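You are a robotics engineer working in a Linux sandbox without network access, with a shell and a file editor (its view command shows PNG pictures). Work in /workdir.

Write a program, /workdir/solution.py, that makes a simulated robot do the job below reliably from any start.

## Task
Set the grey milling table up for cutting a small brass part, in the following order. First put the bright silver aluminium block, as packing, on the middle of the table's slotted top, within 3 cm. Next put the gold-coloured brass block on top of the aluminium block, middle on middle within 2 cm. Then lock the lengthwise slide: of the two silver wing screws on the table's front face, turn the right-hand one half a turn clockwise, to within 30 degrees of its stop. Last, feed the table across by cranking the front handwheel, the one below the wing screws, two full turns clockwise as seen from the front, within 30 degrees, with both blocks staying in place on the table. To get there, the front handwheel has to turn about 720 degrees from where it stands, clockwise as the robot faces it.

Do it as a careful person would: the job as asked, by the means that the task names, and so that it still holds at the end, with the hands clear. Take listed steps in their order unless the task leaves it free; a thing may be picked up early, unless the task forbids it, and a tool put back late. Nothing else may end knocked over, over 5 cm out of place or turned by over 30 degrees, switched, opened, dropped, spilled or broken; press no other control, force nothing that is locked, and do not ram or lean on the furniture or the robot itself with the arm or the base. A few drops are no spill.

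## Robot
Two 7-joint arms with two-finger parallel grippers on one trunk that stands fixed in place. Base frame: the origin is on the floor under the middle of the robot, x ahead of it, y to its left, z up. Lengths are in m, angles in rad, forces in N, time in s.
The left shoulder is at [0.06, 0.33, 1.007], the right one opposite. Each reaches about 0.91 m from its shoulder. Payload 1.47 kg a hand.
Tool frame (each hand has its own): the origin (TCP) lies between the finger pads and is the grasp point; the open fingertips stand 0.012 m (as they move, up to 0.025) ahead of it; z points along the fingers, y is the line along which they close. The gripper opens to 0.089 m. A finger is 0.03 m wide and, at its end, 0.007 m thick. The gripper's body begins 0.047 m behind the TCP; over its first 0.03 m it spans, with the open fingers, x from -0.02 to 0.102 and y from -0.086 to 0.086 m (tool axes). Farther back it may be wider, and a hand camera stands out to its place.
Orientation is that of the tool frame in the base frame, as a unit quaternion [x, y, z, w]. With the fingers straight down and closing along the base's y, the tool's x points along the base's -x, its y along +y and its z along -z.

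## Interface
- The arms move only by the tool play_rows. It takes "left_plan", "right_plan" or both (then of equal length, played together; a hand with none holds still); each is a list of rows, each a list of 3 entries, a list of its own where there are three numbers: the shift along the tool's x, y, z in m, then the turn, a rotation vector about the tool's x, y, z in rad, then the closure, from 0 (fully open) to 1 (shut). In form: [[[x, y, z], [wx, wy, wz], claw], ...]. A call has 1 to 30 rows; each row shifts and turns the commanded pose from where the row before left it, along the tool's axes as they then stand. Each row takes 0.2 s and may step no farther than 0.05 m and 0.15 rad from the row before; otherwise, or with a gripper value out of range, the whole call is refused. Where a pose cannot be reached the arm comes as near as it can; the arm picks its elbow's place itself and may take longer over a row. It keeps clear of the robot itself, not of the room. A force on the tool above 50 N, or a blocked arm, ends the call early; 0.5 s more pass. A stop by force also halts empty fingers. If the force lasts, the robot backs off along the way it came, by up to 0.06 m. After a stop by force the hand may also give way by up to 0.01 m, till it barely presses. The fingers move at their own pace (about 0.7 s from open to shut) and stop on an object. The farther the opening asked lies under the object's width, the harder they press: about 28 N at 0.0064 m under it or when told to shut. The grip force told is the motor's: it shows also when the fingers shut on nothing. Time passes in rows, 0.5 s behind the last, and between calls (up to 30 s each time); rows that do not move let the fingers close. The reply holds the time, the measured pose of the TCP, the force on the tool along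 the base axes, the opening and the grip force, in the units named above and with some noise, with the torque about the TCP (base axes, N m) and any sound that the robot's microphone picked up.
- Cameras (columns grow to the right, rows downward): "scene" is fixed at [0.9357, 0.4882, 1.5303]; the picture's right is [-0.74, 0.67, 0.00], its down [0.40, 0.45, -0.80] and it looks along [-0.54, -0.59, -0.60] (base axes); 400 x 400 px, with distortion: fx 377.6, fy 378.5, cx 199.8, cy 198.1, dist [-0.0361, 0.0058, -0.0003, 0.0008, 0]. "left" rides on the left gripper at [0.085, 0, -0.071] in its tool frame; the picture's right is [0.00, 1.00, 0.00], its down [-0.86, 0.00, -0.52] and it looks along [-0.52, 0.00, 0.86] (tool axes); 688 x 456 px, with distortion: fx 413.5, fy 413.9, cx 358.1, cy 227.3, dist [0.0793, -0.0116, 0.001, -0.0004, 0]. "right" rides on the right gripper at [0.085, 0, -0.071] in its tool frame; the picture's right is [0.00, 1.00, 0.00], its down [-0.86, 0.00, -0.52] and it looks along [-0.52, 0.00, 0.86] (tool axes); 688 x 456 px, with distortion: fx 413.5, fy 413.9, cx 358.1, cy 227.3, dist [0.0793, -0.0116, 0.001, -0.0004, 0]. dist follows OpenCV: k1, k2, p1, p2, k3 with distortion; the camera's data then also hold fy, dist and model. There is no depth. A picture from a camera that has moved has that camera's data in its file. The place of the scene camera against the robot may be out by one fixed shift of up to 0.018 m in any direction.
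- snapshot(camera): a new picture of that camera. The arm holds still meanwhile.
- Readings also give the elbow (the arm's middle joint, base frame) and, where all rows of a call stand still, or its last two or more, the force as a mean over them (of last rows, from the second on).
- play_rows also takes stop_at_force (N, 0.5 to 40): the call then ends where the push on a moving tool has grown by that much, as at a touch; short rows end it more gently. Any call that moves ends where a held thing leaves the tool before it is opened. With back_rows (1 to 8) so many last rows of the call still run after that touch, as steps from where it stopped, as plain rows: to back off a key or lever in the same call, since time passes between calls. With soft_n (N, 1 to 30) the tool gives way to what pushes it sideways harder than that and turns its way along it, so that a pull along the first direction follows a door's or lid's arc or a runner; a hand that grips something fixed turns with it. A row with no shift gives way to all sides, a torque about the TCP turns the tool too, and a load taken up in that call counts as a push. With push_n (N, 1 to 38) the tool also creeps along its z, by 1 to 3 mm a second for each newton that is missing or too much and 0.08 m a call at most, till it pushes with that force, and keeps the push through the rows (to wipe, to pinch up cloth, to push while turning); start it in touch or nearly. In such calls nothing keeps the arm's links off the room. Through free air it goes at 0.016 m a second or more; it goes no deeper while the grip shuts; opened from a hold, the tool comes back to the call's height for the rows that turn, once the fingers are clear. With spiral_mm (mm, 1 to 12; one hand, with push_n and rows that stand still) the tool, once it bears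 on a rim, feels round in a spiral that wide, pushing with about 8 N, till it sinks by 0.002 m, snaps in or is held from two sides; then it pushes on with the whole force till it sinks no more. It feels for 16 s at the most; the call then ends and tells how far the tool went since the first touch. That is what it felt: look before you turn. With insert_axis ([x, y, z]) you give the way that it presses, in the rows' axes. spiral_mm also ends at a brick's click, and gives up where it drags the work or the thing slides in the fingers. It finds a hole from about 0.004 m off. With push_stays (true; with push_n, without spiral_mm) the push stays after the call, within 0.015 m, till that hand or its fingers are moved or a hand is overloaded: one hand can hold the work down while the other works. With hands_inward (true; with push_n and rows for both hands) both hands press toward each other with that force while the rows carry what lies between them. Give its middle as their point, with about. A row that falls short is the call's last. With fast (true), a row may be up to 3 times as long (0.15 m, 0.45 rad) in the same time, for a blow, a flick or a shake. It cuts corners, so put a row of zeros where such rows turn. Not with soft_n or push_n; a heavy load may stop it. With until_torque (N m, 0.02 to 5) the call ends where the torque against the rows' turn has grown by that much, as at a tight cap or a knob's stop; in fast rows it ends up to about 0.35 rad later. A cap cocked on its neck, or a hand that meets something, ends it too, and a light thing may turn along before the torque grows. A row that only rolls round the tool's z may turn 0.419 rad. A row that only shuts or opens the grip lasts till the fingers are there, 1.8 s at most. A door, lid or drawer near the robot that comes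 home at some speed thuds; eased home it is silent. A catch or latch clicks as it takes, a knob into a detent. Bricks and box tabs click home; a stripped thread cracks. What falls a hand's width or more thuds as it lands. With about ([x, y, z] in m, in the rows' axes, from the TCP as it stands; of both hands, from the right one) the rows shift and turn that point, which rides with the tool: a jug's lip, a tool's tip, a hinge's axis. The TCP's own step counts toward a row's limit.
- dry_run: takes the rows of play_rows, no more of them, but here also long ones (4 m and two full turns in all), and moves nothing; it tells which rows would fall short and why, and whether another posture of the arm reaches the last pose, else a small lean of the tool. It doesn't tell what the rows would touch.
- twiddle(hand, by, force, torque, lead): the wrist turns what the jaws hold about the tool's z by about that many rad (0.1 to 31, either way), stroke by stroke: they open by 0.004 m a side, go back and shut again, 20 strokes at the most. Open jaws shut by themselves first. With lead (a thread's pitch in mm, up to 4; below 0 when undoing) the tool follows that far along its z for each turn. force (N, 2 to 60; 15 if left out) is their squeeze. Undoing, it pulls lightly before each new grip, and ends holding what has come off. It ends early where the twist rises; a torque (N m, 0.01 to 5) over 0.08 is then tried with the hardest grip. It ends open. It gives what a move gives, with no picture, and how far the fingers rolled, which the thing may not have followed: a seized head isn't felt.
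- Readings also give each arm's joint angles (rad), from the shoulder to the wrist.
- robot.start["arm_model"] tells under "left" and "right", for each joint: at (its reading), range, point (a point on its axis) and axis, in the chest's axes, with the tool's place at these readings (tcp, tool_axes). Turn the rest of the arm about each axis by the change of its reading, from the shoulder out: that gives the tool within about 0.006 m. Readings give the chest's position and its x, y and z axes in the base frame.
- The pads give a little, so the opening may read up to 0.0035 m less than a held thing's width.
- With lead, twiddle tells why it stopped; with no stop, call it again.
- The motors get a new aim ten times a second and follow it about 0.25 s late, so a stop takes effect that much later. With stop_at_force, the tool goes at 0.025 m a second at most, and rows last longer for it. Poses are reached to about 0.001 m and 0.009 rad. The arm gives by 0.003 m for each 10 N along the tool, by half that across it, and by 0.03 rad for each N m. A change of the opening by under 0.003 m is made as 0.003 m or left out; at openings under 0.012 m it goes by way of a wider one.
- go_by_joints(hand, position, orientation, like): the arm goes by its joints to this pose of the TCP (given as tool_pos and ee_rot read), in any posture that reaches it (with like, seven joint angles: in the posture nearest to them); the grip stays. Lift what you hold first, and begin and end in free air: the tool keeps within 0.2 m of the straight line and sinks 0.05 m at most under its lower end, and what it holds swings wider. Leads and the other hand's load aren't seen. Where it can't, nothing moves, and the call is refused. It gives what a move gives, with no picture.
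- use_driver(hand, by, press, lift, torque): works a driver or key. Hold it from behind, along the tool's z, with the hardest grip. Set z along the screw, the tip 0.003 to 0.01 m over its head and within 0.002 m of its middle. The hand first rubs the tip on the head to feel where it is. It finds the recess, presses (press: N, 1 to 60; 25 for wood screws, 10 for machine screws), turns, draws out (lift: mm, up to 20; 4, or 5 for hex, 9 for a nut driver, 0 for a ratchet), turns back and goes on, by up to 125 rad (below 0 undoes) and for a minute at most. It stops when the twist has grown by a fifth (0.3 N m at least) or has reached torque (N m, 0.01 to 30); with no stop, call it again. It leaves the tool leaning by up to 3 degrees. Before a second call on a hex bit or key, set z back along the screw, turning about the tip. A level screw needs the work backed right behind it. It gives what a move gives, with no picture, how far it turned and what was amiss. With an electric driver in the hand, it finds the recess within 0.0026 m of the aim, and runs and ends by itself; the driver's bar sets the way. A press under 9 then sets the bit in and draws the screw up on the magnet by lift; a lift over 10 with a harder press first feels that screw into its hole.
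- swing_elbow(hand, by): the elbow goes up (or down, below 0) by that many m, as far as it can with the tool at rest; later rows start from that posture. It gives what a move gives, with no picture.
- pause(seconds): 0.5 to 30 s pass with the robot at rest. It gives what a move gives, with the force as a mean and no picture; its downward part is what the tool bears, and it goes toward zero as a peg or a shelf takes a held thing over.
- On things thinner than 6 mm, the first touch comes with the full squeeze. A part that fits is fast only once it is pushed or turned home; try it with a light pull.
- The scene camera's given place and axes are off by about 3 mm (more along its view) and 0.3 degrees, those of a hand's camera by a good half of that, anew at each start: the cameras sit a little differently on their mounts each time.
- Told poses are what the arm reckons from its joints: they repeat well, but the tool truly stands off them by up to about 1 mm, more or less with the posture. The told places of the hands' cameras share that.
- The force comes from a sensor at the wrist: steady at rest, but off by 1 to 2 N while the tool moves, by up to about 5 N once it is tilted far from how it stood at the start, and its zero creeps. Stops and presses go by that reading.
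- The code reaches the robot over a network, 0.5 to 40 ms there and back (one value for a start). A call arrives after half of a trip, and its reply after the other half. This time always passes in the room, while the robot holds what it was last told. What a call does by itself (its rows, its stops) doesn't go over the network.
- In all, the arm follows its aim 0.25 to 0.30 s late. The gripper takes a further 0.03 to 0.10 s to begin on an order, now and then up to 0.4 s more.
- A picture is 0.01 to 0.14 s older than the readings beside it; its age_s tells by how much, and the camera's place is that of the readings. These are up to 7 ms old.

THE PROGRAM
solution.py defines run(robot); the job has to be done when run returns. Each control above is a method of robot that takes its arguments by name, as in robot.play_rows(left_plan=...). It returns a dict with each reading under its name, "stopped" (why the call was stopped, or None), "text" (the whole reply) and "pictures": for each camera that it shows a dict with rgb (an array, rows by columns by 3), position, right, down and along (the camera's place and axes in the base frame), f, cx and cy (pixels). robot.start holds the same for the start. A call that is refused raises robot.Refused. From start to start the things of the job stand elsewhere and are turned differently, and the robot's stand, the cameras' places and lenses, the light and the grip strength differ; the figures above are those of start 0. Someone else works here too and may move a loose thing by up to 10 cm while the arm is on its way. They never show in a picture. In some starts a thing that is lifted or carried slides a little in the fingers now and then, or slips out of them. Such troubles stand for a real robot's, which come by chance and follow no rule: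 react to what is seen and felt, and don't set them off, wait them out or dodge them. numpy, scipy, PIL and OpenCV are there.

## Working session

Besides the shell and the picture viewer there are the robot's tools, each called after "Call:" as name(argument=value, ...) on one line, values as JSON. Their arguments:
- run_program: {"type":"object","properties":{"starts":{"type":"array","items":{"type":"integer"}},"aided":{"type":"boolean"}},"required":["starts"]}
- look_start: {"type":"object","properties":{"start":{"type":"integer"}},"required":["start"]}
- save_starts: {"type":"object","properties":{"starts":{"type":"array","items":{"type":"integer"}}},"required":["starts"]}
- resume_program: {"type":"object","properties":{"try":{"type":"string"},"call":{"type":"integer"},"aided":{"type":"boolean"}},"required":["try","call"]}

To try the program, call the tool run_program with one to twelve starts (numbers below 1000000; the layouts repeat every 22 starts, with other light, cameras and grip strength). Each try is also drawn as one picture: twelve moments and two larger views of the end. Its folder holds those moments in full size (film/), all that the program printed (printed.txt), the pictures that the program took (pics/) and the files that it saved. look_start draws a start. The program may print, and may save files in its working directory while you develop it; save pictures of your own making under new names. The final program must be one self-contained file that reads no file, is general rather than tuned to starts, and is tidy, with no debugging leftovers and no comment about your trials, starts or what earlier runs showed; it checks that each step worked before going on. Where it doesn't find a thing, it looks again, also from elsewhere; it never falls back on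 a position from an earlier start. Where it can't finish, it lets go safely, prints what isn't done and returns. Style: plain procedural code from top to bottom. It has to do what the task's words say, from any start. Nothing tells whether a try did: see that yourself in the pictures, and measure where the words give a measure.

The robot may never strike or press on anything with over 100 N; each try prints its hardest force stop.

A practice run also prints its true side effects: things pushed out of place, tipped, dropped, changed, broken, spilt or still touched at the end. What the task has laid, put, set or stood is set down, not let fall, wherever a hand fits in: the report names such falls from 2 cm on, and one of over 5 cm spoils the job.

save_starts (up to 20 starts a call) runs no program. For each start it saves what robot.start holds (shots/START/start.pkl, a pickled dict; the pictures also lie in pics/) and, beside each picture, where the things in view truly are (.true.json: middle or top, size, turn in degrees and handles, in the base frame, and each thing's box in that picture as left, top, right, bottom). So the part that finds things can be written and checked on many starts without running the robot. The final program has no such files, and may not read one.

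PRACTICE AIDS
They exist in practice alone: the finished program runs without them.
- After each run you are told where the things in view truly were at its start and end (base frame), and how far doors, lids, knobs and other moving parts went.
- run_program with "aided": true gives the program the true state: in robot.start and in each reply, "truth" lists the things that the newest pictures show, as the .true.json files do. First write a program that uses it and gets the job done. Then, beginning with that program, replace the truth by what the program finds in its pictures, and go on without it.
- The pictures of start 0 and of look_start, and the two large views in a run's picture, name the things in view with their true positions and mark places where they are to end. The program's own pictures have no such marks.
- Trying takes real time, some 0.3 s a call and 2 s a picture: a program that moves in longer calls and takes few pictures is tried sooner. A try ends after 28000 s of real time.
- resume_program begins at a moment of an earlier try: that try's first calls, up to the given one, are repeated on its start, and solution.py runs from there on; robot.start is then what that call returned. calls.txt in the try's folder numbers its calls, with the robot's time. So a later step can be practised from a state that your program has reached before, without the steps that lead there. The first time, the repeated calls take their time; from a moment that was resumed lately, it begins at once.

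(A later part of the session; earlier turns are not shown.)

```bash
cd /workdir; mkdir -p dev view; cat > dev/common.py <<'E'
import pickle, json, glob, numpy as np
def load(s):
    d=pickle.load(open(f'/workdir/shots/{s}/start.pkl','rb'))
    T={}
    for c in ('scene','left','right'):
        for t in json.load(open(f'/workdir/shots/{s}/pics/000_{c}.true.json'))['things']:
            T.setdefault(t['name'],t)
    return d,T
E
python3 - <<'E'
import sys; sys.path.insert(0,'dev')
from common import *
for s in range(26):
    d,T=load(s)
    print('==',s,d['left_tool_pos'],d['right_tool_pos'],d['chest position'],d['pictures']['scene']['position'])
    for n,t in sorted(T.items()):
        print('   ',n,{k:v for k,v in t.items() if k not in('name','box','moves','tilt')})
E
```

```text
== 0 [0.3612, 0.1522, 1.2579] [0.3625, -0.1475, 1.1889] [0.0001, 0.0001, 1.007] [0.9357 0.4882 1.5303]
    aluminium block {'centre': [0.514, -0.139, 0.895], 'size': [0.04, 0.06, 0.03], 'yaw': -71.0, 'foot_top_z': [0.88, 0.91]}
    brass block {'centre': [0.491, -0.071, 0.892], 'size': [0.025, 0.05, 0.025], 'yaw': -90.0, 'foot_top_z': [0.88, 0.905]}
    end handwheel {'centre': [0.714, -0.228, 0.989], 'handles': [[0.732, -0.274, 0.962]], 'axis': [0.0, 1.0, 0.0], 'pivot': [0.714, -0.201, 0.989], 'now': 0.0, 'shut_open': [0.0, 360.0]}
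    front handwheel {'centre': [0.547, 0.061, 0.946], 'handles': [[0.501, 0.092, 0.934]], 'axis': [1.0, 0.0, 0.0], 'pivot': [0.574, 0.061, 0.946], 'now': -0.1, 'shut_open': [0.0, 360.0]}
    front handwheel grip {'centre': [0.504, 0.092, 0.934], 'axis': [-1.0, 0.0, 0.0], 'pivot': [0.537, 0.092, 0.934], 'now': 0.0, 'shut_open': [0.0, 360.0]}
    left wing screw {'centre': [0.614, 0.1, 0.981], 'handles': [[0.608, 0.1, 0.981]], 'axis': [1.0, 0.0, 0.0], 'pivot': [0.629, 0.1, 0.981], 'now': 0.0, 'shut_open': [0.0, 180.0]}
    long board {'centre': [0.638, 0.004, 0.897], 'size': [0.658, 0.087, 0.035], 'yaw': -90.0, 'foot_top_z': [0.88, 0.915]}
    right wing screw {'centre': [0.614, 0.009, 0.981], 'handles': [[0.608, 0.009, 0.981]], 'axis': [1.0, 0.0, 0.0], 'pivot': [0.629, 0.009, 0.981], 'now': 0.0, 'shut_open': [0.0, 180.0]}
    slotted table {'centre': [0.715, 0.039, 0.995], 'axis': [0.0, -1.0, 0.0], 'now': -0.0, 'shut_open': [-0.095, 0.115]}
    slotted table top {'top': [0.715, 0.047, 1.012], 'size': [0.34, 0.16], 'yaw': -90.0}
    steel bush {'centre': [0.51, -0.26, 0.895], 'size': [0.032, 0.032, 0.03], 'yaw': -90.0, 'foot_top_z': [0.88, 0.91]}
== 1 [0.3529, 0.169, 1.242] [0.3633, -0.1461, 1.2522] [0.0001, 0.0, 1.0069] [ 0.9071 -0.4084  1.6109]
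    aluminium block {'centre': [0.512, -0.165, 0.895], 'size': [0.04, 0.06, 0.03], 'yaw': 113.0, 'foot_top_z': [0.88, 0.91]}
    brass block {'centre': [0.494, -0.051, 0.892], 'size': [0.025, 0.05, 0.025], 'yaw': -90.0, 'foot_top_z': [0.88, 0.905]}
    end handwheel {'centre': [0.714, -0.228, 0.989], 'handles': [[0.732, -0.274, 0.962]], 'axis': [0.0, 1.0, 0.0], 'pivot': [0.714, -0.201, 0.989], 'now': 0.0, 'shut_open': [0.0, 360.0]}
    front handwheel {'centre': [0.547, 0.061, 0.946], 'handles': [[0.501, 0.092, 0.934]], 'axis': [1.0, 0.0, 0.0], 'pivot': [0.574, 0.061, 0.946], 'now': -0.1, 'shut_open': [0.0, 360.0]}
    front handwheel grip {'centre': [0.504, 0.092, 0.934], 'axis': [-1.0, 0.0, 0.0], 'pivot': [0.537, 0.092, 0.934], 'now': 0.0, 'shut_open': [0.0, 360.0]}
    left wing screw {'centre': [0.614, 0.1, 0.981], 'handles': [[0.608, 0.1, 0.981]], 'axis': [1.0, 0.0, 0.0], 'pivot': [0.629, 0.1, 0.981], 'now': 0.0, 'shut_open': [0.0, 180.0]}
    right wing screw {'centre': [0.614, 0.009, 0.981], 'handles': [[0.608, 0.009, 0.981]], 'axis': [1.0, 0.0, 0.0], 'pivot': [0.629, 0.009, 0.981], 'now': 0.0, 'shut_open': [0.0, 180.0]}
    slotted table top {'top': [0.715, 0.047, 1.012], 'size': [0.34, 0.16], 'yaw': -90.0}
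    steel bush {'centre': [0.51, -0.26, 0.895], 'size': [0.032, 0.032, 0.03], 'yaw': -90.0, 'foot_top_z': [0.88, 0.91]}
== 2 [0.3542, 0.1677, 1.2587] [0.3717, -0.1229, 1.2095] [-0.0001, -0.0, 1.007] [0.8455 0.4148 1.7034]
    aluminium block {'centre': [0.498, -0.114, 0.895], 'size': [0.04, 0.06, 0.03], 'yaw': 104.0, 'foot_top_z': [0.88, 0.91]}
    brass block {'centre': [0.49, -0.004, 0.892], 'size': [0.025, 0.05, 0.025], 'yaw': -90.0, 'foot_top_z': [0.88, 0.905]}
    end handwheel {'centre': [0.715, -0.178, 0.989], 'handles': [[0.733, -0.224, 0.962]], 'axis': [0.0, 1.0, 0.0], 'pivot': [0.715, -0.151, 0.989], 'now': 0.0, 'shut_open': [0.0, 360.0]}
    end handwheel grip {'centre': [0.733, -0.221, 0.962], 'axis': [0.0, -1.0, 0.0], 'pivot': [0.733, -0.188, 0.962], 'now': -0.0, 'shut_open': [0.0, 360.0]}
    front handwheel {'centre': [0.547, 0.111, 0.946], 'handles': [[0.501, 0.142, 0.934]], 'axis': [1.0, 0.0, 0.0], 'pivot': [0.574, 0.111, 0.946], 'now': -0.1, 'shut_open': [0.0, 360.0]}
    front handwheel grip {'centre': [0.504, 0.142, 0.934], 'axis': [-1.0, 0.0, 0.0], 'pivot': [0.537, 0.142, 0.934], 'now': 0.0, 'shut_open': [0.0, 360.0]}
    left wing screw {'centre': [0.614, 0.15, 0.981], 'handles': [[0.608, 0.15, 0.981]], 'axis': [1.0, 0.0, 0.0], 'pivot': [0.629, 0.15, 0.981], 'now': 0.0, 'shut_open': [0.0, 180.0]}
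    long board {'centre': [0.638, 0.054, 0.897], 'size': [0.658, 0.087, 0.035], 'yaw': -90.0, 'foot_top_z': [0.88, 0.915]}
    right wing screw {'centre': [0.614, 0.059, 0.981], 'handles': [[0.608, 0.059, 0.981]], 'axis': [1.0, 0.0, 0.0], 'pivot': [0.629, 0.059, 0.981], 'now': 0.0, 'shut_open': [0.0, 180.0]}
    slotted table top {'top': [0.715, 0.097, 1.012], 'size': [0.34, 0.16], 'yaw': -90.0}
    steel bush {'centre': [0.51, -0.21, 0.895], 'size': [0.032, 0.032, 0.03], 'yaw': -90.0, 'foot_top_z': [0.88, 0.91]}
== 3 [0.2815, 0.1535, 1.282] [0.2961, -0.122, 1.2794] [-0.0001, 0.0001, 1.007] [ 0.7879 -0.4519  1.6304]
    aluminium block {'centre': [0.51, -0.15, 0.895], 'size': [0.04, 0.06, 0.03], 'yaw': -90.0, 'foot_top_z': [0.88, 0.91]}
    brass block {'centre': [0.504, -0.046, 0.892], 'size': [0.025, 0.05, 0.025], 'yaw': -90.0, 'foot_top_z': [0.88, 0.905]}
    front handwheel {'centre': [0.547, 0.061, 0.946], 'handles': [[0.501, 0.092, 0.934]], 'axis': [1.0, 0.0, 0.0], 'pivot': [0.574, 0.061, 0.946], 'now': -0.1, 'shut_open': [0.0, 360.0]}
    front handwheel grip {'centre': [0.504, 0.092, 0.934], 'axis': [-1.0, 0.0, 0.0], 'pivot': [0.537, 0.092, 0.934], 'now': 0.0, 'shut_open': [0.0, 360.0]}
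    right wing screw {'centre': [0.614, 0.009, 0.981], 'handles': [[0.608, 0.009, 0.981]], 'axis': [1.0, 0.0, 0.0], 'pivot': [0.629, 0.009, 0.981], 'now': 0.0, 'shut_open': [0.0, 180.0]}
    slotted table top {'top': [0.715, 0.047, 1.012], 'size': [0.34, 0.16], 'yaw': -90.0}
== 4 [0.3804, 0.0925, 1.2214] [0.295, -0.1253, 1.2866] [-0.0001, 0.0, 1.0069] [ 0.9505 -0.2634  1.6878]
    aluminium block {'centre': [0.51, -0.2, 0.895], 'size': [0.04, 0.06, 0.03], 'yaw': -90.0, 'foot_top_z': [0.88, 0.91]}
    brass block {'centre': [0.493, -0.115, 0.892], 'size': [0.025, 0.05, 0.025], 'yaw': -90.0, 'foot_top_z': [0.88, 0.905]}
    cross slide table {'centre': [0.693, 0.005, 0.94], 'size': [0.268, 0.237, 0.05], 'yaw': -90.0, 'foot_top_z': [0.915, 0.965]}
    front handwheel {'centre': [0.547, 0.011, 0.946], 'handles': [[0.501, 0.042, 0.934]], 'axis': [1.0, 0.0, 0.0], 'pivot': [0.574, 0.011, 0.946], 'now': -0.1, 'shut_open': [0.0, 360.0]}
    front handwheel grip {'centre': [0.504, 0.042, 0.934], 'axis': [-1.0, 0.0, 0.0], 'pivot': [0.537, 0.042, 0.934], 'now': 0.0, 'shut_open': [0.0, 360.0]}
    left wing screw {'centre': [0.614, 0.05, 0.981], 'handles': [[0.608, 0.05, 0.981]], 'axis': [1.0, 0.0, 0.0], 'pivot': [0.629, 0.05, 0.981], 'now': 0.0, 'shut_open': [0.0, 180.0]}
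    long board {'centre': [0.637, -0.046, 0.897], 'size': [0.658, 0.087, 0.035], 'yaw': -90.0, 'foot_top_z': [0.88, 0.915]}
    nylon offcut {'centre': [0.531, 0.342, 0.881], 'size': [0.01, 0.003, 0.002], 'yaw': -65.0, 'foot_top_z': [0.88, 0.882]}
    right wing screw {'centre': [0.613, -0.041, 0.981], 'handles': [[0.608, -0.041, 0.981]], 'axis': [1.0, 0.0, 0.0], 'pivot': [0.629, -0.041, 0.981], 'now': 0.0, 'shut_open': [0.0, 180.0]}
    saddle {'centre': [0.714, 0.005, 0.966], 'axis': [1.0, 0.0, 0.0], 'now': -0.0, 'shut_open': [-0.025, 0.075]}
    slotted table {'centre': [0.715, -0.011, 0.995], 'axis': [0.0, -1.0, 0.0], 'now': -0.0, 'shut_open': [-0.095, 0.115]}
    slotted table top {'top': [0.715, -0.003, 1.012], 'size': [0.34, 0.16], 'yaw': -90.0}
== 5 [0.3513, 0.1723, 1.2415] [0.3673, -0.1352, 1.2002] [0.0001, 0.0, 1.0069] [0.9215 0.4911 1.5816]
    aluminium block {'centre': [0.56, -0.15, 0.895], 'size': [0.04, 0.06, 0.03], 'yaw': -90.0, 'foot_top_z': [0.88, 0.91]}
    brass block {'centre': [0.577, -0.04, 0.892], 'size': [0.025, 0.05, 0.025], 'yaw': -90.0, 'foot_top_z': [0.88, 0.905]}
    front handwheel {'centre': [0.597, 0.061, 0.946], 'handles': [[0.551, 0.092, 0.934]], 'axis': [1.0, 0.0, 0.0], 'pivot': [0.624, 0.061, 0.946], 'now': -0.1, 'shut_open': [0.0, 360.0]}
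    front handwheel grip {'centre': [0.554, 0.092, 0.934], 'axis': [-1.0, 0.0, 0.0], 'pivot': [0.587, 0.092, 0.934], 'now': 0.0, 'shut_open': [0.0, 360.0]}
    left wing screw {'centre': [0.664, 0.1, 0.981], 'handles': [[0.658, 0.1, 0.981]], 'axis': [1.0, 0.0, 0.0], 'pivot': [0.679, 0.1, 0.981], 'now': 0.0, 'shut_open': [0.0, 180.0]}
    right wing screw {'centre': [0.664, 0.009, 0.981], 'handles': [[0.658, 0.009, 0.981]], 'axis': [1.0, 0.0, 0.0], 'pivot': [0.679, 0.009, 0.981], 'now': 0.0, 'shut_open': [0.0, 180.0]}
    slotted table top {'top': [0.765, 0.047, 1.012], 'size': [0.34, 0.16], 'yaw': -90.0}
    steel bush {'centre': [0.56, -0.26, 0.895], 'size': [0.032, 0.032, 0.03], 'yaw': -90.0, 'foot_top_z': [0.88, 0.91]}
== 6 [0.3096, 0.08, 1.2785] [0.3573, -0.1594, 1.1847] [0.0001, -0.0001, 1.0071] [0.7807 0.3984 1.6874]
    aluminium block {'centre': [0.529, -0.206, 0.895], 'size': [0.04, 0.06, 0.03], 'yaw': -162.0, 'foot_top_z': [0.88, 0.91]}
    brass block {'centre': [0.51, -0.11, 0.892], 'size': [0.025, 0.05, 0.025], 'yaw': -90.0, 'foot_top_z': [0.88, 0.905]}
    end handwheel {'centre': [0.714, -0.278, 0.989], 'handles': [[0.732, -0.324, 0.962]], 'axis': [0.0, 1.0, 0.0], 'pivot': [0.714, -0.251, 0.989], 'now': 0.0, 'shut_open': [0.0, 360.0]}
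    front handwheel {'centre': [0.547, 0.011, 0.946], 'handles': [[0.501, 0.042, 0.934]], 'axis': [1.0, 0.0, 0.0], 'pivot': [0.574, 0.011, 0.946], 'now': -0.1, 'shut_open': [0.0, 360.0]}
    front handwheel grip {'centre': [0.504, 0.042, 0.934], 'axis': [-1.0, 0.0, 0.0], 'pivot': [0.537, 0.042, 0.934], 'now': 0.0, 'shut_open': [0.0, 360.0]}
    left wing screw {'centre': [0.614, 0.05, 0.981], 'handles': [[0.608, 0.05, 0.981]], 'axis': [1.0, 0.0, 0.0], 'pivot': [0.629, 0.05, 0.981], 'now': 0.0, 'shut_open': [0.0, 180.0]}
    long board {'centre': [0.637, -0.046, 0.897], 'size': [0.658, 0.087, 0.035], 'yaw': -90.0, 'foot_top_z': [0.88, 0.915]}
    right wing screw {'centre': [0.613, -0.041, 0.981], 'handles': [[0.608, -0.041, 0.981]], 'axis': [1.0, 0.0, 0.0], 'pivot': [0.629, -0.041, 0.981], 'now': 0.0, 'shut_open': [0.0, 180.0]}
    saddle {'centre': [0.714, 0.005, 0.966], 'axis': [1.0, 0.0, 0.0], 'now': -0.0, 'shut_open': [-0.025, 0.075]}
    slotted table {'centre': [0.715, -0.011, 0.995], 'axis': [0.0, -1.0, 0.0], 'now': -0.0, 'shut_open': [-0.095, 0.115]}
    slotted table top {'top': [0.715, -0.003, 1.012], 'size': [0.34, 0.16], 'yaw': -90.0}
    steel bush {'centre': [0.51, -0.31, 0.895], 'size': [0.032, 0.032, 0.03], 'yaw': -90.0, 'foot_top_z': [0.88, 0.91]}
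== 7 [0.3349, 0.202, 1.228] [0.3789, -0.0977, 1.2199] [-0.0001, 0.0001, 1.007] [0.8545 0.6934 1.9617]
    aluminium block {'centre': [0.504, -0.087, 0.895], 'size': [0.04, 0.06, 0.03], 'yaw': -101.0, 'foot_top_z': [0.88, 0.91]}
    brass block {'centre': [0.524, -0.015, 0.892], 'size': [0.025, 0.05, 0.025], 'yaw': -90.0, 'foot_top_z': [0.88, 0.905]}
    end handwheel {'centre': [0.715, -0.178, 0.989], 'handles': [[0.732, -0.224, 0.962]], 'axis': [0.0, 1.0, 0.0], 'pivot': [0.715, -0.151, 0.989], 'now': 0.0, 'shut_open': [0.0, 360.0]}
    front handwheel {'centre': [0.547, 0.111, 0.946], 'handles': [[0.501, 0.142, 0.934]], 'axis': [1.0, 0.0, 0.0], 'pivot': [0.574, 0.111, 0.946], 'now': -0.1, 'shut_open': [0.0, 360.0]}
    front handwheel grip {'centre': [0.504, 0.142, 0.934], 'axis': [-1.0, 0.0, 0.0], 'pivot': [0.537, 0.142, 0.934], 'now': 0.0, 'shut_open': [0.0, 360.0]}
    left wing screw {'centre': [0.614, 0.15, 0.981], 'handles': [[0.608, 0.15, 0.981]], 'axis': [1.0, 0.0, 0.0], 'pivot': [0.629, 0.15, 0.981], 'now': 0.0, 'shut_open': [0.0, 180.0]}
    long board {'centre': [0.638, 0.054, 0.897], 'size': [0.658, 0.087, 0.035], 'yaw': -90.0, 'foot_top_z': [0.88, 0.915]}
    right wing screw {'centre': [0.614, 0.059, 0.981], 'handles': [[0.608, 0.059, 0.981]], 'axis': [1.0, 0.0, 0.0], 'pivot': [0.629, 0.059, 0.981], 'now': 0.0, 'shut_open': [0.0, 180.0]}
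    slotted table {'centre': [0.715, 0.089, 0.995], 'axis': [0.0, -1.0, 0.0], 'now': -0.0, 'shut_open': [-0.095, 0.115]}
    slotted table top {'top': [0.715, 0.097, 1.012], 'size': [0.34, 0.16], 'yaw': -90.0}
    steel bush {'centre': [0.51, -0.21, 0.895], 'size': [0.032, 0.032, 0.03], 'yaw': -90.0, 'foot_top_z': [0.88, 0.91]}
== 8 [0.3087, 0.086, 1.249] [0.3386, -0.1958, 1.2157] [-0.0001, 0.0, 1.007] [0.8666 0.8269 1.7341]
    aluminium block {'centre': [0.496, -0.211, 0.895], 'size': [0.04, 0.06, 0.03], 'yaw': -5.0, 'foot_top_z': [0.88, 0.91]}
    brass block {'centre': [0.51, -0.11, 0.892], 'size': [0.025, 0.05, 0.025], 'yaw': -90.0, 'foot_top_z': [0.88, 0.905]}
    end handwheel {'centre': [0.714, -0.278, 0.989], 'handles': [[0.732, -0.324, 0.962]], 'axis': [0.0, 1.0, 0.0], 'pivot': [0.714, -0.251, 0.989], 'now': 0.0, 'shut_open': [0.0, 360.0]}
    front handwheel {'centre': [0.547, 0.011, 0.946], 'handles': [[0.501, 0.042, 0.934]], 'axis': [1.0, 0.0, 0.0], 'pivot': [0.574, 0.011, 0.946], 'now': -0.1, 'shut_open': [0.0, 360.0]}
    front handwheel grip {'centre': [0.504, 0.042, 0.934], 'axis': [-1.0, 0.0, 0.0], 'pivot': [0.537, 0.042, 0.934], 'now': 0.0, 'shut_open': [0.0, 360.0]}
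    left wing screw {'centre': [0.614, 0.05, 0.981], 'handles': [[0.608, 0.05, 0.981]], 'axis': [1.0, 0.0, 0.0], 'pivot': [0.629, 0.05, 0.981], 'now': 0.0, 'shut_open': [0.0, 180.0]}
    right wing screw {'centre': [0.613, -0.041, 0.981], 'handles': [[0.608, -0.041, 0.981]], 'axis': [1.0, 0.0, 0.0], 'pivot': [0.629, -0.041, 0.981], 'now': 0.0, 'shut_open': [0.0, 180.0]}
    slotted table top {'top': [0.715, -0.003, 1.012], 'size': [0.34, 0.16], 'yaw': -90.0}
    steel bush {'centre': [0.51, -0.31, 0.895], 'size': [0.032, 0.032, 0.03], 'yaw': -90.0, 'foot_top_z': [0.88, 0.91]}
== 9 [0.3595, 0.1574, 1.2274] [0.2921, -0.1328, 1.2668] [-0.0001, -0.0002, 1.0069] [0.8865 0.8932 1.6795]
    aluminium block {'centre': [0.501, -0.148, 0.895], 'size': [0.04, 0.06, 0.03], 'yaw': -170.0, 'foot_top_z': [0.88, 0.91]}
    brass block {'centre': [0.51, -0.06, 0.892], 'size': [0.025, 0.05, 0.025], 'yaw': -90.0, 'foot_top_z': [0.88, 0.905]}
    front handwheel {'centre': [0.547, 0.061, 0.946], 'handles': [[0.501, 0.092, 0.934]], 'axis': [1.0, 0.0, 0.0], 'pivot': [0.574, 0.061, 0.946], 'now': -0.1, 'shut_open': [0.0, 360.0]}
    front handwheel grip {'centre': [0.504, 0.092, 0.934], 'axis': [-1.0, 0.0, 0.0], 'pivot': [0.537, 0.092, 0.934], 'now': 0.0, 'shut_open': [0.0, 360.0]}
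    left wing screw {'centre': [0.614, 0.1, 0.981], 'handles': [[0.608, 0.1, 0.981]], 'axis': [1.0, 0.0, 0.0], 'pivot': [0.629, 0.1, 0.981], 'now': 0.0, 'shut_open': [0.0, 180.0]}
    right wing screw {'centre': [0.614, 0.009, 0.981], 'handles': [[0.608, 0.009, 0.981]], 'axis': [1.0, 0.0, 0.0], 'pivot': [0.629, 0.009, 0.981], 'now': 0.0, 'shut_open': [0.0, 180.0]}
    slotted table {'centre': [0.715, 0.039, 0.995], 'axis': [0.0, -1.0, 0.0], 'now': -0.0, 'shut_open': [-0.095, 0.115]}
< truncated lines 107-207 >
...11, 0.946], 'handles': [[0.551, 0.142, 0.934]], 'axis': [1.0, 0.0, 0.0], 'pivot': [0.624, 0.111, 0.946], 'now': -0.1, 'shut_open': [0.0, 360.0]}
    front handwheel grip {'centre': [0.554, 0.142, 0.934], 'axis': [-1.0, 0.0, 0.0], 'pivot': [0.587, 0.142, 0.934], 'now': 0.0, 'shut_open': [0.0, 360.0]}
    right wing screw {'centre': [0.664, 0.059, 0.981], 'handles': [[0.658, 0.059, 0.981]], 'axis': [1.0, 0.0, 0.0], 'pivot': [0.679, 0.059, 0.981], 'now': 0.0, 'shut_open': [0.0, 180.0]}
    slotted table top {'top': [0.765, 0.097, 1.012], 'size': [0.34, 0.16], 'yaw': -90.0}
    steel bush {'centre': [0.56, -0.21, 0.895], 'size': [0.032, 0.032, 0.03], 'yaw': -90.0, 'foot_top_z': [0.88, 0.91]}
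== 18 [0.3771, 0.1053, 1.2071] [0.3579, -0.1582, 1.2404] [-0.0001, -0.0001, 1.007] [ 0.9449 -0.2201  1.7198]
    aluminium block {'centre': [0.509, -0.212, 0.895], 'size': [0.04, 0.06, 0.03], 'yaw': -115.0, 'foot_top_z': [0.88, 0.91]}
    brass block {'centre': [0.526, -0.107, 0.892], 'size': [0.025, 0.05, 0.025], 'yaw': -90.0, 'foot_top_z': [0.88, 0.905]}
    cross slide table {'centre': [0.693, 0.005, 0.94], 'size': [0.268, 0.237, 0.05], 'yaw': -90.0, 'foot_top_z': [0.915, 0.965]}
    flange nut {'centre': [0.62, 0.298, 0.895], 'size': [0.02, 0.023, 0.01], 'yaw': -70.0, 'foot_top_z': [0.882, 0.907]}
    front handwheel {'centre': [0.547, 0.011, 0.946], 'handles': [[0.501, 0.042, 0.934]], 'axis': [1.0, 0.0, 0.0], 'pivot': [0.574, 0.011, 0.946], 'now': -0.1, 'shut_open': [0.0, 360.0]}
    front handwheel grip {'centre': [0.504, 0.042, 0.934], 'axis': [-1.0, 0.0, 0.0], 'pivot': [0.537, 0.042, 0.934], 'now': 0.0, 'shut_open': [0.0, 360.0]}
    left wing screw {'centre': [0.614, 0.05, 0.981], 'handles': [[0.608, 0.05, 0.981]], 'axis': [1.0, 0.0, 0.0], 'pivot': [0.629, 0.05, 0.981], 'now': 0.0, 'shut_open': [0.0, 180.0]}
    long board {'centre': [0.637, -0.046, 0.897], 'size': [0.658, 0.087, 0.035], 'yaw': -90.0, 'foot_top_z': [0.88, 0.915]}
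    long bolt's clamp plate {'centre': [0.63, 0.301, 0.898], 'axis': [-0.91, -0.32, -0.25], 'now': 0.0315, 'shut_open': [0.0, 0.076]}
    long clamp bolt {'centre': [0.627, 0.3, 0.896], 'size': [0.018, 0.019, 0.092], 'yaw': -70.0, 'foot_top_z': [0.875, 0.918]}
    nylon offcut {'centre': [0.531, 0.342, 0.881], 'size': [0.01, 0.003, 0.002], 'yaw': -65.0, 'foot_top_z': [0.88, 0.882]}
    right wing screw {'centre': [0.613, -0.041, 0.981], 'handles': [[0.608, -0.041, 0.981]], 'axis': [1.0, 0.0, 0.0], 'pivot': [0.629, -0.041, 0.981], 'now': 0.0, 'shut_open': [0.0, 180.0]}
    saddle {'centre': [0.714, 0.005, 0.966], 'axis': [1.0, 0.0, 0.0], 'now': -0.0, 'shut_open': [-0.025, 0.075]}
    slotted table {'centre': [0.715, -0.011, 0.995], 'axis': [0.0, -1.0, 0.0], 'now': -0.0, 'shut_open': [-0.095, 0.115]}
    slotted table top {'top': [0.715, -0.003, 1.012], 'size': [0.34, 0.16], 'yaw': -90.0}
    steel bush {'centre': [0.51, -0.31, 0.895], 'size': [0.032, 0.032, 0.03], 'yaw': -90.0, 'foot_top_z': [0.88, 0.91]}
== 19 [0.3415, 0.1913, 1.2681] [0.3634, -0.1463, 1.1883] [-0.0001, 0.0, 1.0069] [0.905  0.3977 1.6535]
    aluminium block {'centre': [0.51, -0.1, 0.895], 'size': [0.04, 0.06, 0.03], 'yaw': -90.0, 'foot_top_z': [0.88, 0.91]}
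    brass block {'centre': [0.503, -0.014, 0.892], 'size': [0.025, 0.05, 0.025], 'yaw': -90.0, 'foot_top_z': [0.88, 0.905]}
    end handwheel {'centre': [0.715, -0.178, 0.989], 'handles': [[0.732, -0.224, 0.962]], 'axis': [0.0, 1.0, 0.0], 'pivot': [0.715, -0.151, 0.989], 'now': 0.0, 'shut_open': [0.0, 360.0]}
    end handwheel grip {'centre': [0.732, -0.221, 0.962], 'axis': [0.0, -1.0, 0.0], 'pivot': [0.733, -0.188, 0.962], 'now': -0.0, 'shut_open': [0.0, 360.0]}
    front handwheel {'centre': [0.547, 0.111, 0.946], 'handles': [[0.501, 0.142, 0.934]], 'axis': [1.0, 0.0, 0.0], 'pivot': [0.574, 0.111, 0.946], 'now': -0.1, 'shut_open': [0.0, 360.0]}
    front handwheel grip {'centre': [0.504, 0.142, 0.934], 'axis': [-1.0, 0.0, 0.0], 'pivot': [0.537, 0.142, 0.934], 'now': 0.0, 'shut_open': [0.0, 360.0]}
    left wing screw {'centre': [0.614, 0.15, 0.981], 'handles': [[0.608, 0.15, 0.981]], 'axis': [1.0, 0.0, 0.0], 'pivot': [0.629, 0.15, 0.981], 'now': 0.0, 'shut_open': [0.0, 180.0]}
    long board {'centre': [0.638, 0.054, 0.897], 'size': [0.658, 0.087, 0.035], 'yaw': -90.0, 'foot_top_z': [0.88, 0.915]}
    right wing screw {'centre': [0.614, 0.059, 0.981], 'handles': [[0.608, 0.059, 0.981]], 'axis': [1.0, 0.0, 0.0], 'pivot': [0.629, 0.059, 0.981], 'now': 0.0, 'shut_open': [0.0, 180.0]}
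    slotted table top {'top': [0.715, 0.097, 1.012], 'size': [0.34, 0.16], 'yaw': -90.0}
    small engine muffler {'centre': [0.515, -0.432, 0.903], 'size': [0.072, 0.1, 0.046], 'yaw': -118.0, 'foot_top_z': [0.88, 0.926]}
    steel bush {'centre': [0.51, -0.21, 0.895], 'size': [0.032, 0.032, 0.03], 'yaw': -90.0, 'foot_top_z': [0.88, 0.91]}
== 20 [0.37, 0.1284, 1.2364] [0.3595, -0.1555, 1.2488] [0.0001, -0.0001, 1.0069] [ 0.9402 -0.6153  1.9272]
    aluminium block {'centre': [0.551, -0.168, 0.895], 'size': [0.04, 0.06, 0.03], 'yaw': -10.0, 'foot_top_z': [0.88, 0.91]}
    brass block {'centre': [0.533, -0.067, 0.892], 'size': [0.025, 0.05, 0.025], 'yaw': -90.0, 'foot_top_z': [0.88, 0.905]}
    end handwheel {'centre': [0.715, -0.228, 0.989], 'handles': [[0.733, -0.274, 0.962]], 'axis': [0.0, 1.0, 0.0], 'pivot': [0.715, -0.201, 0.989], 'now': 0.0, 'shut_open': [0.0, 360.0]}
    front handwheel {'centre': [0.547, 0.061, 0.946], 'handles': [[0.501, 0.092, 0.934]], 'axis': [1.0, 0.0, 0.0], 'pivot': [0.574, 0.061, 0.946], 'now': -0.1, 'shut_open': [0.0, 360.0]}
    front handwheel grip {'centre': [0.504, 0.092, 0.934], 'axis': [-1.0, 0.0, 0.0], 'pivot': [0.537, 0.092, 0.934], 'now': 0.0, 'shut_open': [0.0, 360.0]}
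    left wing screw {'centre': [0.614, 0.1, 0.981], 'handles': [[0.608, 0.1, 0.981]], 'axis': [1.0, 0.0, 0.0], 'pivot': [0.629, 0.1, 0.981], 'now': 0.0, 'shut_open': [0.0, 180.0]}
    long board {'centre': [0.638, 0.004, 0.897], 'size': [0.658, 0.087, 0.035], 'yaw': -90.0, 'foot_top_z': [0.88, 0.915]}
    right wing screw {'centre': [0.614, 0.009, 0.981], 'handles': [[0.608, 0.009, 0.981]], 'axis': [1.0, 0.0, 0.0], 'pivot': [0.629, 0.009, 0.981], 'now': 0.0, 'shut_open': [0.0, 180.0]}
    saddle {'centre': [0.714, 0.056, 0.966], 'axis': [1.0, 0.0, 0.0], 'now': -0.0, 'shut_open': [-0.025, 0.075]}
    slotted table {'centre': [0.715, 0.039, 0.995], 'axis': [0.0, -1.0, 0.0], 'now': -0.0, 'shut_open': [-0.095, 0.115]}
    slotted table top {'top': [0.715, 0.047, 1.012], 'size': [0.34, 0.16], 'yaw': -90.0}
    steel bush {'centre': [0.51, -0.26, 0.895], 'size': [0.032, 0.032, 0.03], 'yaw': -90.0, 'foot_top_z': [0.88, 0.91]}
== 21 [0.2941, 0.1269, 1.2693] [0.3385, -0.1958, 1.1984] [-0.0002, -0.0001, 1.007] [ 0.9163 -0.3249  1.6804]
    aluminium block {'centre': [0.536, -0.183, 0.895], 'size': [0.04, 0.06, 0.03], 'yaw': -123.0, 'foot_top_z': [0.88, 0.91]}
    brass block {'centre': [0.524, -0.108, 0.892], 'size': [0.025, 0.05, 0.025], 'yaw': -90.0, 'foot_top_z': [0.88, 0.905]}
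    end handwheel {'centre': [0.714, -0.278, 0.989], 'handles': [[0.732, -0.324, 0.962]], 'axis': [0.0, 1.0, 0.0], 'pivot': [0.714, -0.251, 0.989], 'now': 0.0, 'shut_open': [0.0, 360.0]}
    front handwheel {'centre': [0.547, 0.011, 0.946], 'handles': [[0.501, 0.042, 0.934]], 'axis': [1.0, 0.0, 0.0], 'pivot': [0.574, 0.011, 0.946], 'now': -0.1, 'shut_open': [0.0, 360.0]}
    front handwheel grip {'centre': [0.504, 0.042, 0.934], 'axis': [-1.0, 0.0, 0.0], 'pivot': [0.537, 0.042, 0.934], 'now': 0.0, 'shut_open': [0.0, 360.0]}
    left wing screw {'centre': [0.614, 0.05, 0.981], 'handles': [[0.608, 0.05, 0.981]], 'axis': [1.0, 0.0, 0.0], 'pivot': [0.629, 0.05, 0.981], 'now': 0.0, 'shut_open': [0.0, 180.0]}
    long board {'centre': [0.637, -0.046, 0.897], 'size': [0.658, 0.087, 0.035], 'yaw': -90.0, 'foot_top_z': [0.88, 0.915]}
    right wing screw {'centre': [0.613, -0.041, 0.981], 'handles': [[0.608, -0.041, 0.981]], 'axis': [1.0, 0.0, 0.0], 'pivot': [0.629, -0.041, 0.981], 'now': 0.0, 'shut_open': [0.0, 180.0]}
    slotted table top {'top': [0.715, -0.003, 1.012], 'size': [0.34, 0.16], 'yaw': -90.0}
    steel bush {'centre': [0.51, -0.31, 0.895], 'size': [0.032, 0.032, 0.03], 'yaw': -90.0, 'foot_top_z': [0.88, 0.91]}
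== 22 [0.3593, 0.1558, 1.2346] [0.3075, -0.0894, 1.2476] [-0.0002, -0.0001, 1.0071] [0.9149 0.4735 1.5635]
    aluminium block {'centre': [0.514, -0.139, 0.895], 'size': [0.04, 0.06, 0.03], 'yaw': -71.0, 'foot_top_z': [0.88, 0.91]}
    brass block {'centre': [0.491, -0.071, 0.892], 'size': [0.025, 0.05, 0.025], 'yaw': -90.0, 'foot_top_z': [0.88, 0.905]}
    front handwheel {'centre': [0.547, 0.061, 0.946], 'handles': [[0.501, 0.092, 0.934]], 'axis': [1.0, 0.0, 0.0], 'pivot': [0.574, 0.061, 0.946], 'now': -0.1, 'shut_open': [0.0, 360.0]}
    front handwheel grip {'centre': [0.504, 0.092, 0.934], 'axis': [-1.0, 0.0, 0.0], 'pivot': [0.537, 0.092, 0.934], 'now': 0.0, 'shut_open': [0.0, 360.0]}
    left wing screw {'centre': [0.614, 0.1, 0.981], 'handles': [[0.608, 0.1, 0.981]], 'axis': [1.0, 0.0, 0.0], 'pivot': [0.629, 0.1, 0.981], 'now': 0.0, 'shut_open': [0.0, 180.0]}
    right wing screw {'centre': [0.614, 0.009, 0.981], 'handles': [[0.608, 0.009, 0.981]], 'axis': [1.0, 0.0, 0.0], 'pivot': [0.629, 0.009, 0.981], 'now': 0.0, 'shut_open': [0.0, 180.0]}
    slotted table {'centre': [0.715, 0.039, 0.995], 'axis': [0.0, -1.0, 0.0], 'now': -0.0, 'shut_open': [-0.095, 0.115]}
    slotted table top {'top': [0.715, 0.047, 1.012], 'size': [0.34, 0.16], 'yaw': -90.0}
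    steel bush {'centre': [0.51, -0.26, 0.895], 'size': [0.032, 0.032, 0.03], 'yaw': -90.0, 'foot_top_z': [0.88, 0.91]}
== 23 [0.2967, 0.1207, 1.2722] [0.3612, -0.1497, 1.1884] [0.0001, 0.0002, 1.007] [ 0.8309 -0.3183  1.7165]
    aluminium block {'centre': [0.512, -0.165, 0.895], 'size': [0.04, 0.06, 0.03], 'yaw': 113.0, 'foot_top_z': [0.88, 0.91]}
    brass block {'centre': [0.494, -0.051, 0.892], 'size': [0.025, 0.05, 0.025], 'yaw': -90.0, 'foot_top_z': [0.88, 0.905]}
    end handwheel {'centre': [0.714, -0.228, 0.989], 'handles': [[0.732, -0.274, 0.962]], 'axis': [0.0, 1.0, 0.0], 'pivot': [0.714, -0.201, 0.989], 'now': 0.0, 'shut_open': [0.0, 360.0]}
    front handwheel {'centre': [0.547, 0.061, 0.946], 'handles': [[0.501, 0.092, 0.934]], 'axis': [1.0, 0.0, 0.0], 'pivot': [0.574, 0.061, 0.946], 'now': -0.1, 'shut_open': [0.0, 360.0]}
    front handwheel grip {'centre': [0.504, 0.092, 0.934], 'axis': [-1.0, 0.0, 0.0], 'pivot': [0.537, 0.092, 0.934], 'now': 0.0, 'shut_open': [0.0, 360.0]}
    left wing screw {'centre': [0.614, 0.1, 0.981], 'handles': [[0.608, 0.1, 0.981]], 'axis': [1.0, 0.0, 0.0], 'pivot': [0.629, 0.1, 0.981], 'now': 0.0, 'shut_open': [0.0, 180.0]}
    long board {'centre': [0.638, 0.004, 0.897], 'size': [0.658, 0.087, 0.035], 'yaw': -90.0, 'foot_top_z': [0.88, 0.915]}
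    right wing screw {'centre': [0.614, 0.009, 0.981], 'handles': [[0.608, 0.009, 0.981]], 'axis': [1.0, 0.0, 0.0], 'pivot': [0.629, 0.009, 0.981], 'now': 0.0, 'shut_open': [0.0, 180.0]}
    slotted table {'centre': [0.715, 0.039, 0.995], 'axis': [0.0, -1.0, 0.0], 'now': -0.0, 'shut_open': [-0.095, 0.115]}
    slotted table top {'top': [0.715, 0.047, 1.012], 'size': [0.34, 0.16], 'yaw': -90.0}
    steel bush {'centre': [0.51, -0.26, 0.895], 'size': [0.032, 0.032, 0.03], 'yaw': -90.0, 'foot_top_z': [0.88, 0.91]}
== 24 [0.3408, 0.1927, 1.2248] [0.3817, -0.0857, 1.2094] [0.0002, 0.0, 1.0069] [0.8176 0.6046 1.5621]
    aluminium block {'centre': [0.498, -0.114, 0.895], 'size': [0.04, 0.06, 0.03], 'yaw': 104.0, 'foot_top_z': [0.88, 0.91]}
    brass block {'centre': [0.49, -0.004, 0.892], 'size': [0.025, 0.05, 0.025], 'yaw': -90.0, 'foot_top_z': [0.88, 0.905]}
    end handwheel {'centre': [0.715, -0.178, 0.989], 'handles': [[0.732, -0.224, 0.962]], 'axis': [0.0, 1.0, 0.0], 'pivot': [0.715, -0.151, 0.989], 'now': 0.0, 'shut_open': [0.0, 360.0]}
    end handwheel grip {'centre': [0.732, -0.221, 0.962], 'axis': [0.0, -1.0, 0.0], 'pivot': [0.733, -0.188, 0.962], 'now': -0.0, 'shut_open': [0.0, 360.0]}
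    front handwheel {'centre': [0.547, 0.111, 0.946], 'handles': [[0.501, 0.142, 0.934]], 'axis': [1.0, 0.0, 0.0], 'pivot': [0.574, 0.111, 0.946], 'now': -0.1, 'shut_open': [0.0, 360.0]}
    front handwheel grip {'centre': [0.504, 0.142, 0.934], 'axis': [-1.0, 0.0, 0.0], 'pivot': [0.537, 0.142, 0.934], 'now': 0.0, 'shut_open': [0.0, 360.0]}
    left wing screw {'centre': [0.614, 0.15, 0.981], 'handles': [[0.608, 0.15, 0.981]], 'axis': [1.0, 0.0, 0.0], 'pivot': [0.629, 0.15, 0.981], 'now': 0.0, 'shut_open': [0.0, 180.0]}
    long board {'centre': [0.638, 0.054, 0.897], 'size': [0.658, 0.087, 0.035], 'yaw': -90.0, 'foot_top_z': [0.88, 0.915]}
    right wing screw {'centre': [0.614, 0.059, 0.981], 'handles': [[0.608, 0.059, 0.981]], 'axis': [1.0, 0.0, 0.0], 'pivot': [0.629, 0.059, 0.981], 'now': 0.0, 'shut_open': [0.0, 180.0]}
    slotted table {'centre': [0.715, 0.089, 0.995], 'axis': [0.0, -1.0, 0.0], 'now': -0.0, 'shut_open': [-0.095, 0.115]}
    slotted table top {'top': [0.715, 0.097, 1.012], 'size': [0.34, 0.16], 'yaw': -90.0}
    steel bush {'centre': [0.51, -0.21, 0.895], 'size': [0.032, 0.032, 0.03], 'yaw': -90.0, 'foot_top_z': [0.88, 0.91]}
== 25 [0.3486, 0.1781, 1.2276] [0.3596, -0.1554, 1.1931] [-0.0001, 0.0, 1.007] [0.9401 0.3492 1.64  ]
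    aluminium block {'centre': [0.51, -0.15, 0.895], 'size': [0.04, 0.06, 0.03], 'yaw': -90.0, 'foot_top_z': [0.88, 0.91]}
    brass block {'centre': [0.504, -0.046, 0.892], 'size': [0.025, 0.05, 0.025], 'yaw': -90.0, 'foot_top_z': [0.88, 0.905]}
    end handwheel {'centre': [0.714, -0.228, 0.989], 'handles': [[0.732, -0.274, 0.962]], 'axis': [0.0, 1.0, 0.0], 'pivot': [0.714, -0.201, 0.989], 'now': 0.0, 'shut_open': [0.0, 360.0]}
    front handwheel {'centre': [0.547, 0.061, 0.946], 'handles': [[0.501, 0.092, 0.934]], 'axis': [1.0, 0.0, 0.0], 'pivot': [0.574, 0.061, 0.946], 'now': -0.1, 'shut_open': [0.0, 360.0]}
    front handwheel grip {'centre': [0.504, 0.092, 0.934], 'axis': [-1.0, 0.0, 0.0], 'pivot': [0.537, 0.092, 0.934], 'now': 0.0, 'shut_open': [0.0, 360.0]}
    left wing screw {'centre': [0.614, 0.1, 0.981], 'handles': [[0.608, 0.1, 0.981]], 'axis': [1.0, 0.0, 0.0], 'pivot': [0.629, 0.1, 0.981], 'now': 0.0, 'shut_open': [0.0, 180.0]}
    long board {'centre': [0.638, 0.004, 0.897], 'size': [0.658, 0.087, 0.035], 'yaw': -90.0, 'foot_top_z': [0.88, 0.915]}
    nylon offcut {'centre': [0.531, 0.392, 0.881], 'size': [0.01, 0.003, 0.002], 'yaw': -65.0, 'foot_top_z': [0.88, 0.882]}
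    right wing screw {'centre': [0.614, 0.009, 0.981], 'handles': [[0.608, 0.009, 0.981]], 'axis': [1.0, 0.0, 0.0], 'pivot': [0.629, 0.009, 0.981], 'now': 0.0, 'shut_open': [0.0, 180.0]}
    slotted table top {'top': [0.715, 0.047, 1.012], 'size': [0.34, 0.16], 'yaw': -90.0}
    steel bush {'centre': [0.51, -0.26, 0.895], 'size': [0.032, 0.032, 0.03], 'yaw': -90.0, 'foot_top_z': [0.88, 0.91]}
```

```bash
cd /workdir; python3 - <<'E'
import sys; sys.path.insert(0,'dev')
from common import *
names=set()
for s in range(22):
    d,T=load(s)
    names|=set(T)
    w=np.array(T['front handwheel']['pivot'])
    a=T['aluminium block'];b=T['brass block']
    bu=T.get('steel bush',{}).get('centre')
    print(s,w,T['front handwheel']['axis'],'al',np.round(a['centre']-w,3),a['yaw'],'br',np.round(b['centre']-w,3),b['yaw'],'bush',None if bu is None else np.round(bu-w,3),T['front handwheel']['handles'][0]-w)
print(names)
from PIL import Image
for c in ('left','right'):
    ims=[Image.fromarray(load(s)[0]['pictures'][c]['rgb']) for s in range(9)]
    W=Image.new('RGB',(688*3,456*3))
    for i,im in enumerate(ims): W.paste(im,((i%3)*688,(i//3)*456))
    W.save(f'view/m_{c}.png')
ims=[Image.fromarray(load(s)[0]['pictures']['scene']['rgb']) for s in range(12)]
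W=Image.new('RGB',(1600,1200))
for i,im in enumerate(ims): W.paste(im,((i%4)*400,(i//4)*400))
W.save('view/m_scene.png')
E
```

```text
0 [0.574 0.061 0.946] [1.0, 0.0, 0.0] al [-0.06  -0.2   -0.051] -71.0 br [-0.083 -0.132 -0.054] -90.0 bush [-0.064 -0.321 -0.051] [-0.073  0.031 -0.012]
1 [0.574 0.061 0.946] [1.0, 0.0, 0.0] al [-0.062 -0.226 -0.051] 113.0 br [-0.08  -0.112 -0.054] -90.0 bush [-0.064 -0.321 -0.051] [-0.073  0.031 -0.012]
2 [0.574 0.111 0.946] [1.0, 0.0, 0.0] al [-0.076 -0.225 -0.051] 104.0 br [-0.084 -0.115 -0.054] -90.0 bush [-0.064 -0.321 -0.051] [-0.073  0.031 -0.012]
3 [0.574 0.061 0.946] [1.0, 0.0, 0.0] al [-0.064 -0.211 -0.051] -90.0 br [-0.07  -0.107 -0.054] -90.0 bush None [-0.073  0.031 -0.012]
4 [0.574 0.011 0.946] [1.0, 0.0, 0.0] al [-0.064 -0.211 -0.051] -90.0 br [-0.081 -0.126 -0.054] -90.0 bush None [-0.073  0.031 -0.012]
5 [0.624 0.061 0.946] [1.0, 0.0, 0.0] al [-0.064 -0.211 -0.051] -90.0 br [-0.047 -0.101 -0.054] -90.0 bush [-0.064 -0.321 -0.051] [-0.073  0.031 -0.012]
6 [0.574 0.011 0.946] [1.0, 0.0, 0.0] al [-0.045 -0.217 -0.051] -162.0 br [-0.064 -0.121 -0.054] -90.0 bush [-0.064 -0.321 -0.051] [-0.073  0.031 -0.012]
7 [0.574 0.111 0.946] [1.0, 0.0, 0.0] al [-0.07  -0.198 -0.051] -101.0 br [-0.05  -0.126 -0.054] -90.0 bush [-0.064 -0.321 -0.051] [-0.073  0.031 -0.012]
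8 [0.574 0.011 0.946] [1.0, 0.0, 0.0] al [-0.078 -0.222 -0.051] -5.0 br [-0.064 -0.121 -0.054] -90.0 bush [-0.064 -0.321 -0.051] [-0.073  0.031 -0.012]
9 [0.574 0.061 0.946] [1.0, 0.0, 0.0] al [-0.073 -0.209 -0.051] -170.0 br [-0.064 -0.121 -0.054] -90.0 bush [-0.064 -0.321 -0.051] [-0.073  0.031 -0.012]
10 [0.574 0.011 0.946] [1.0, 0.0, 0.0] al [-0.045 -0.228 -0.051] 72.0 br [-0.064 -0.121 -0.054] -90.0 bush [-0.064 -0.321 -0.051] [-0.073  0.031 -0.012]
11 [0.574 0.111 0.946] [1.0, 0.0, 0.0] al [-0.05  -0.226 -0.051] -55.0 br [-0.037 -0.139 -0.054] -90.0 bush [-0.064 -0.321 -0.051] [-0.073  0.031 -0.012]
12 [0.624 0.061 0.946] [1.0, 0.0, 0.0] al [-0.032 -0.231 -0.051] -114.0 br [-0.045 -0.107 -0.054] -90.0 bush [-0.064 -0.321 -0.051] [-0.073  0.031 -0.012]
13 [0.574 0.061 0.946] [1.0, 0.0, 0.0] al [-0.048 -0.223 -0.051] -162.0 br [-0.072 -0.116 -0.054] -90.0 bush [-0.064 -0.321 -0.051] [-0.073  0.031 -0.012]
14 [0.574 0.061 0.946] [1.0, 0.0, 0.0] al [-0.068 -0.228 -0.051] 156.0 br [-0.064 -0.121 -0.054] -90.0 bush [-0.064 -0.321 -0.051] [-0.073  0.031 -0.012]
15 [0.574 0.061 0.946] [1.0, 0.0, 0.0] al [-0.064 -0.211 -0.051] -90.0 br [-0.042 -0.13  -0.054] -90.0 bush [-0.064 -0.321 -0.051] [-0.073  0.031 -0.012]
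16 [0.574 0.111 0.946] [1.0, 0.0, 0.0] al [-0.076 -0.193 -0.051] -145.0 br [-0.079 -0.128 -0.054] -90.0 bush [-0.064 -0.321 -0.051] [-0.073  0.031 -0.012]
17 [0.624 0.111 0.946] [1.0, 0.0, 0.0] al [-0.073 -0.209 -0.051] -60.0 br [-0.07  -0.132 -0.054] -90.0 bush [-0.064 -0.321 -0.051] [-0.073  0.031 -0.012]
18 [0.574 0.011 0.946] [1.0, 0.0, 0.0] al [-0.065 -0.223 -0.051] -115.0 br [-0.048 -0.118 -0.054] -90.0 bush [-0.064 -0.321 -0.051] [-0.073  0.031 -0.012]
19 [0.574 0.111 0.946] [1.0, 0.0, 0.0] al [-0.064 -0.211 -0.051] -90.0 br [-0.071 -0.125 -0.054] -90.0 bush [-0.064 -0.321 -0.051] [-0.073  0.031 -0.012]
20 [0.574 0.061 0.946] [1.0, 0.0, 0.0] al [-0.023 -0.229 -0.051] -10.0 br [-0.041 -0.128 -0.054] -90.0 bush [-0.064 -0.321 -0.051] [-0.073  0.031 -0.012]
21 [0.574 0.011 0.946] [1.0, 0.0, 0.0] al [-0.038 -0.194 -0.051] -123.0 br [-0.05  -0.119 -0.054] -90.0 bush [-0.064 -0.321 -0.051] [-0.073  0.031 -0.012]
{'front handwheel grip', 'front handwheel', 'slotted table top', 'flange nut', 'aluminium block', 'brass block', 'end handwheel', 'right wing screw', 'left wing screw', 'long clamp bolt', 'slotted table', 'nylon offcut', 'steel bush', 'saddle', 'cross slide table', 'small engine muffler', "long bolt's clamp plate", 'end handwheel grip', 'long board'}
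```

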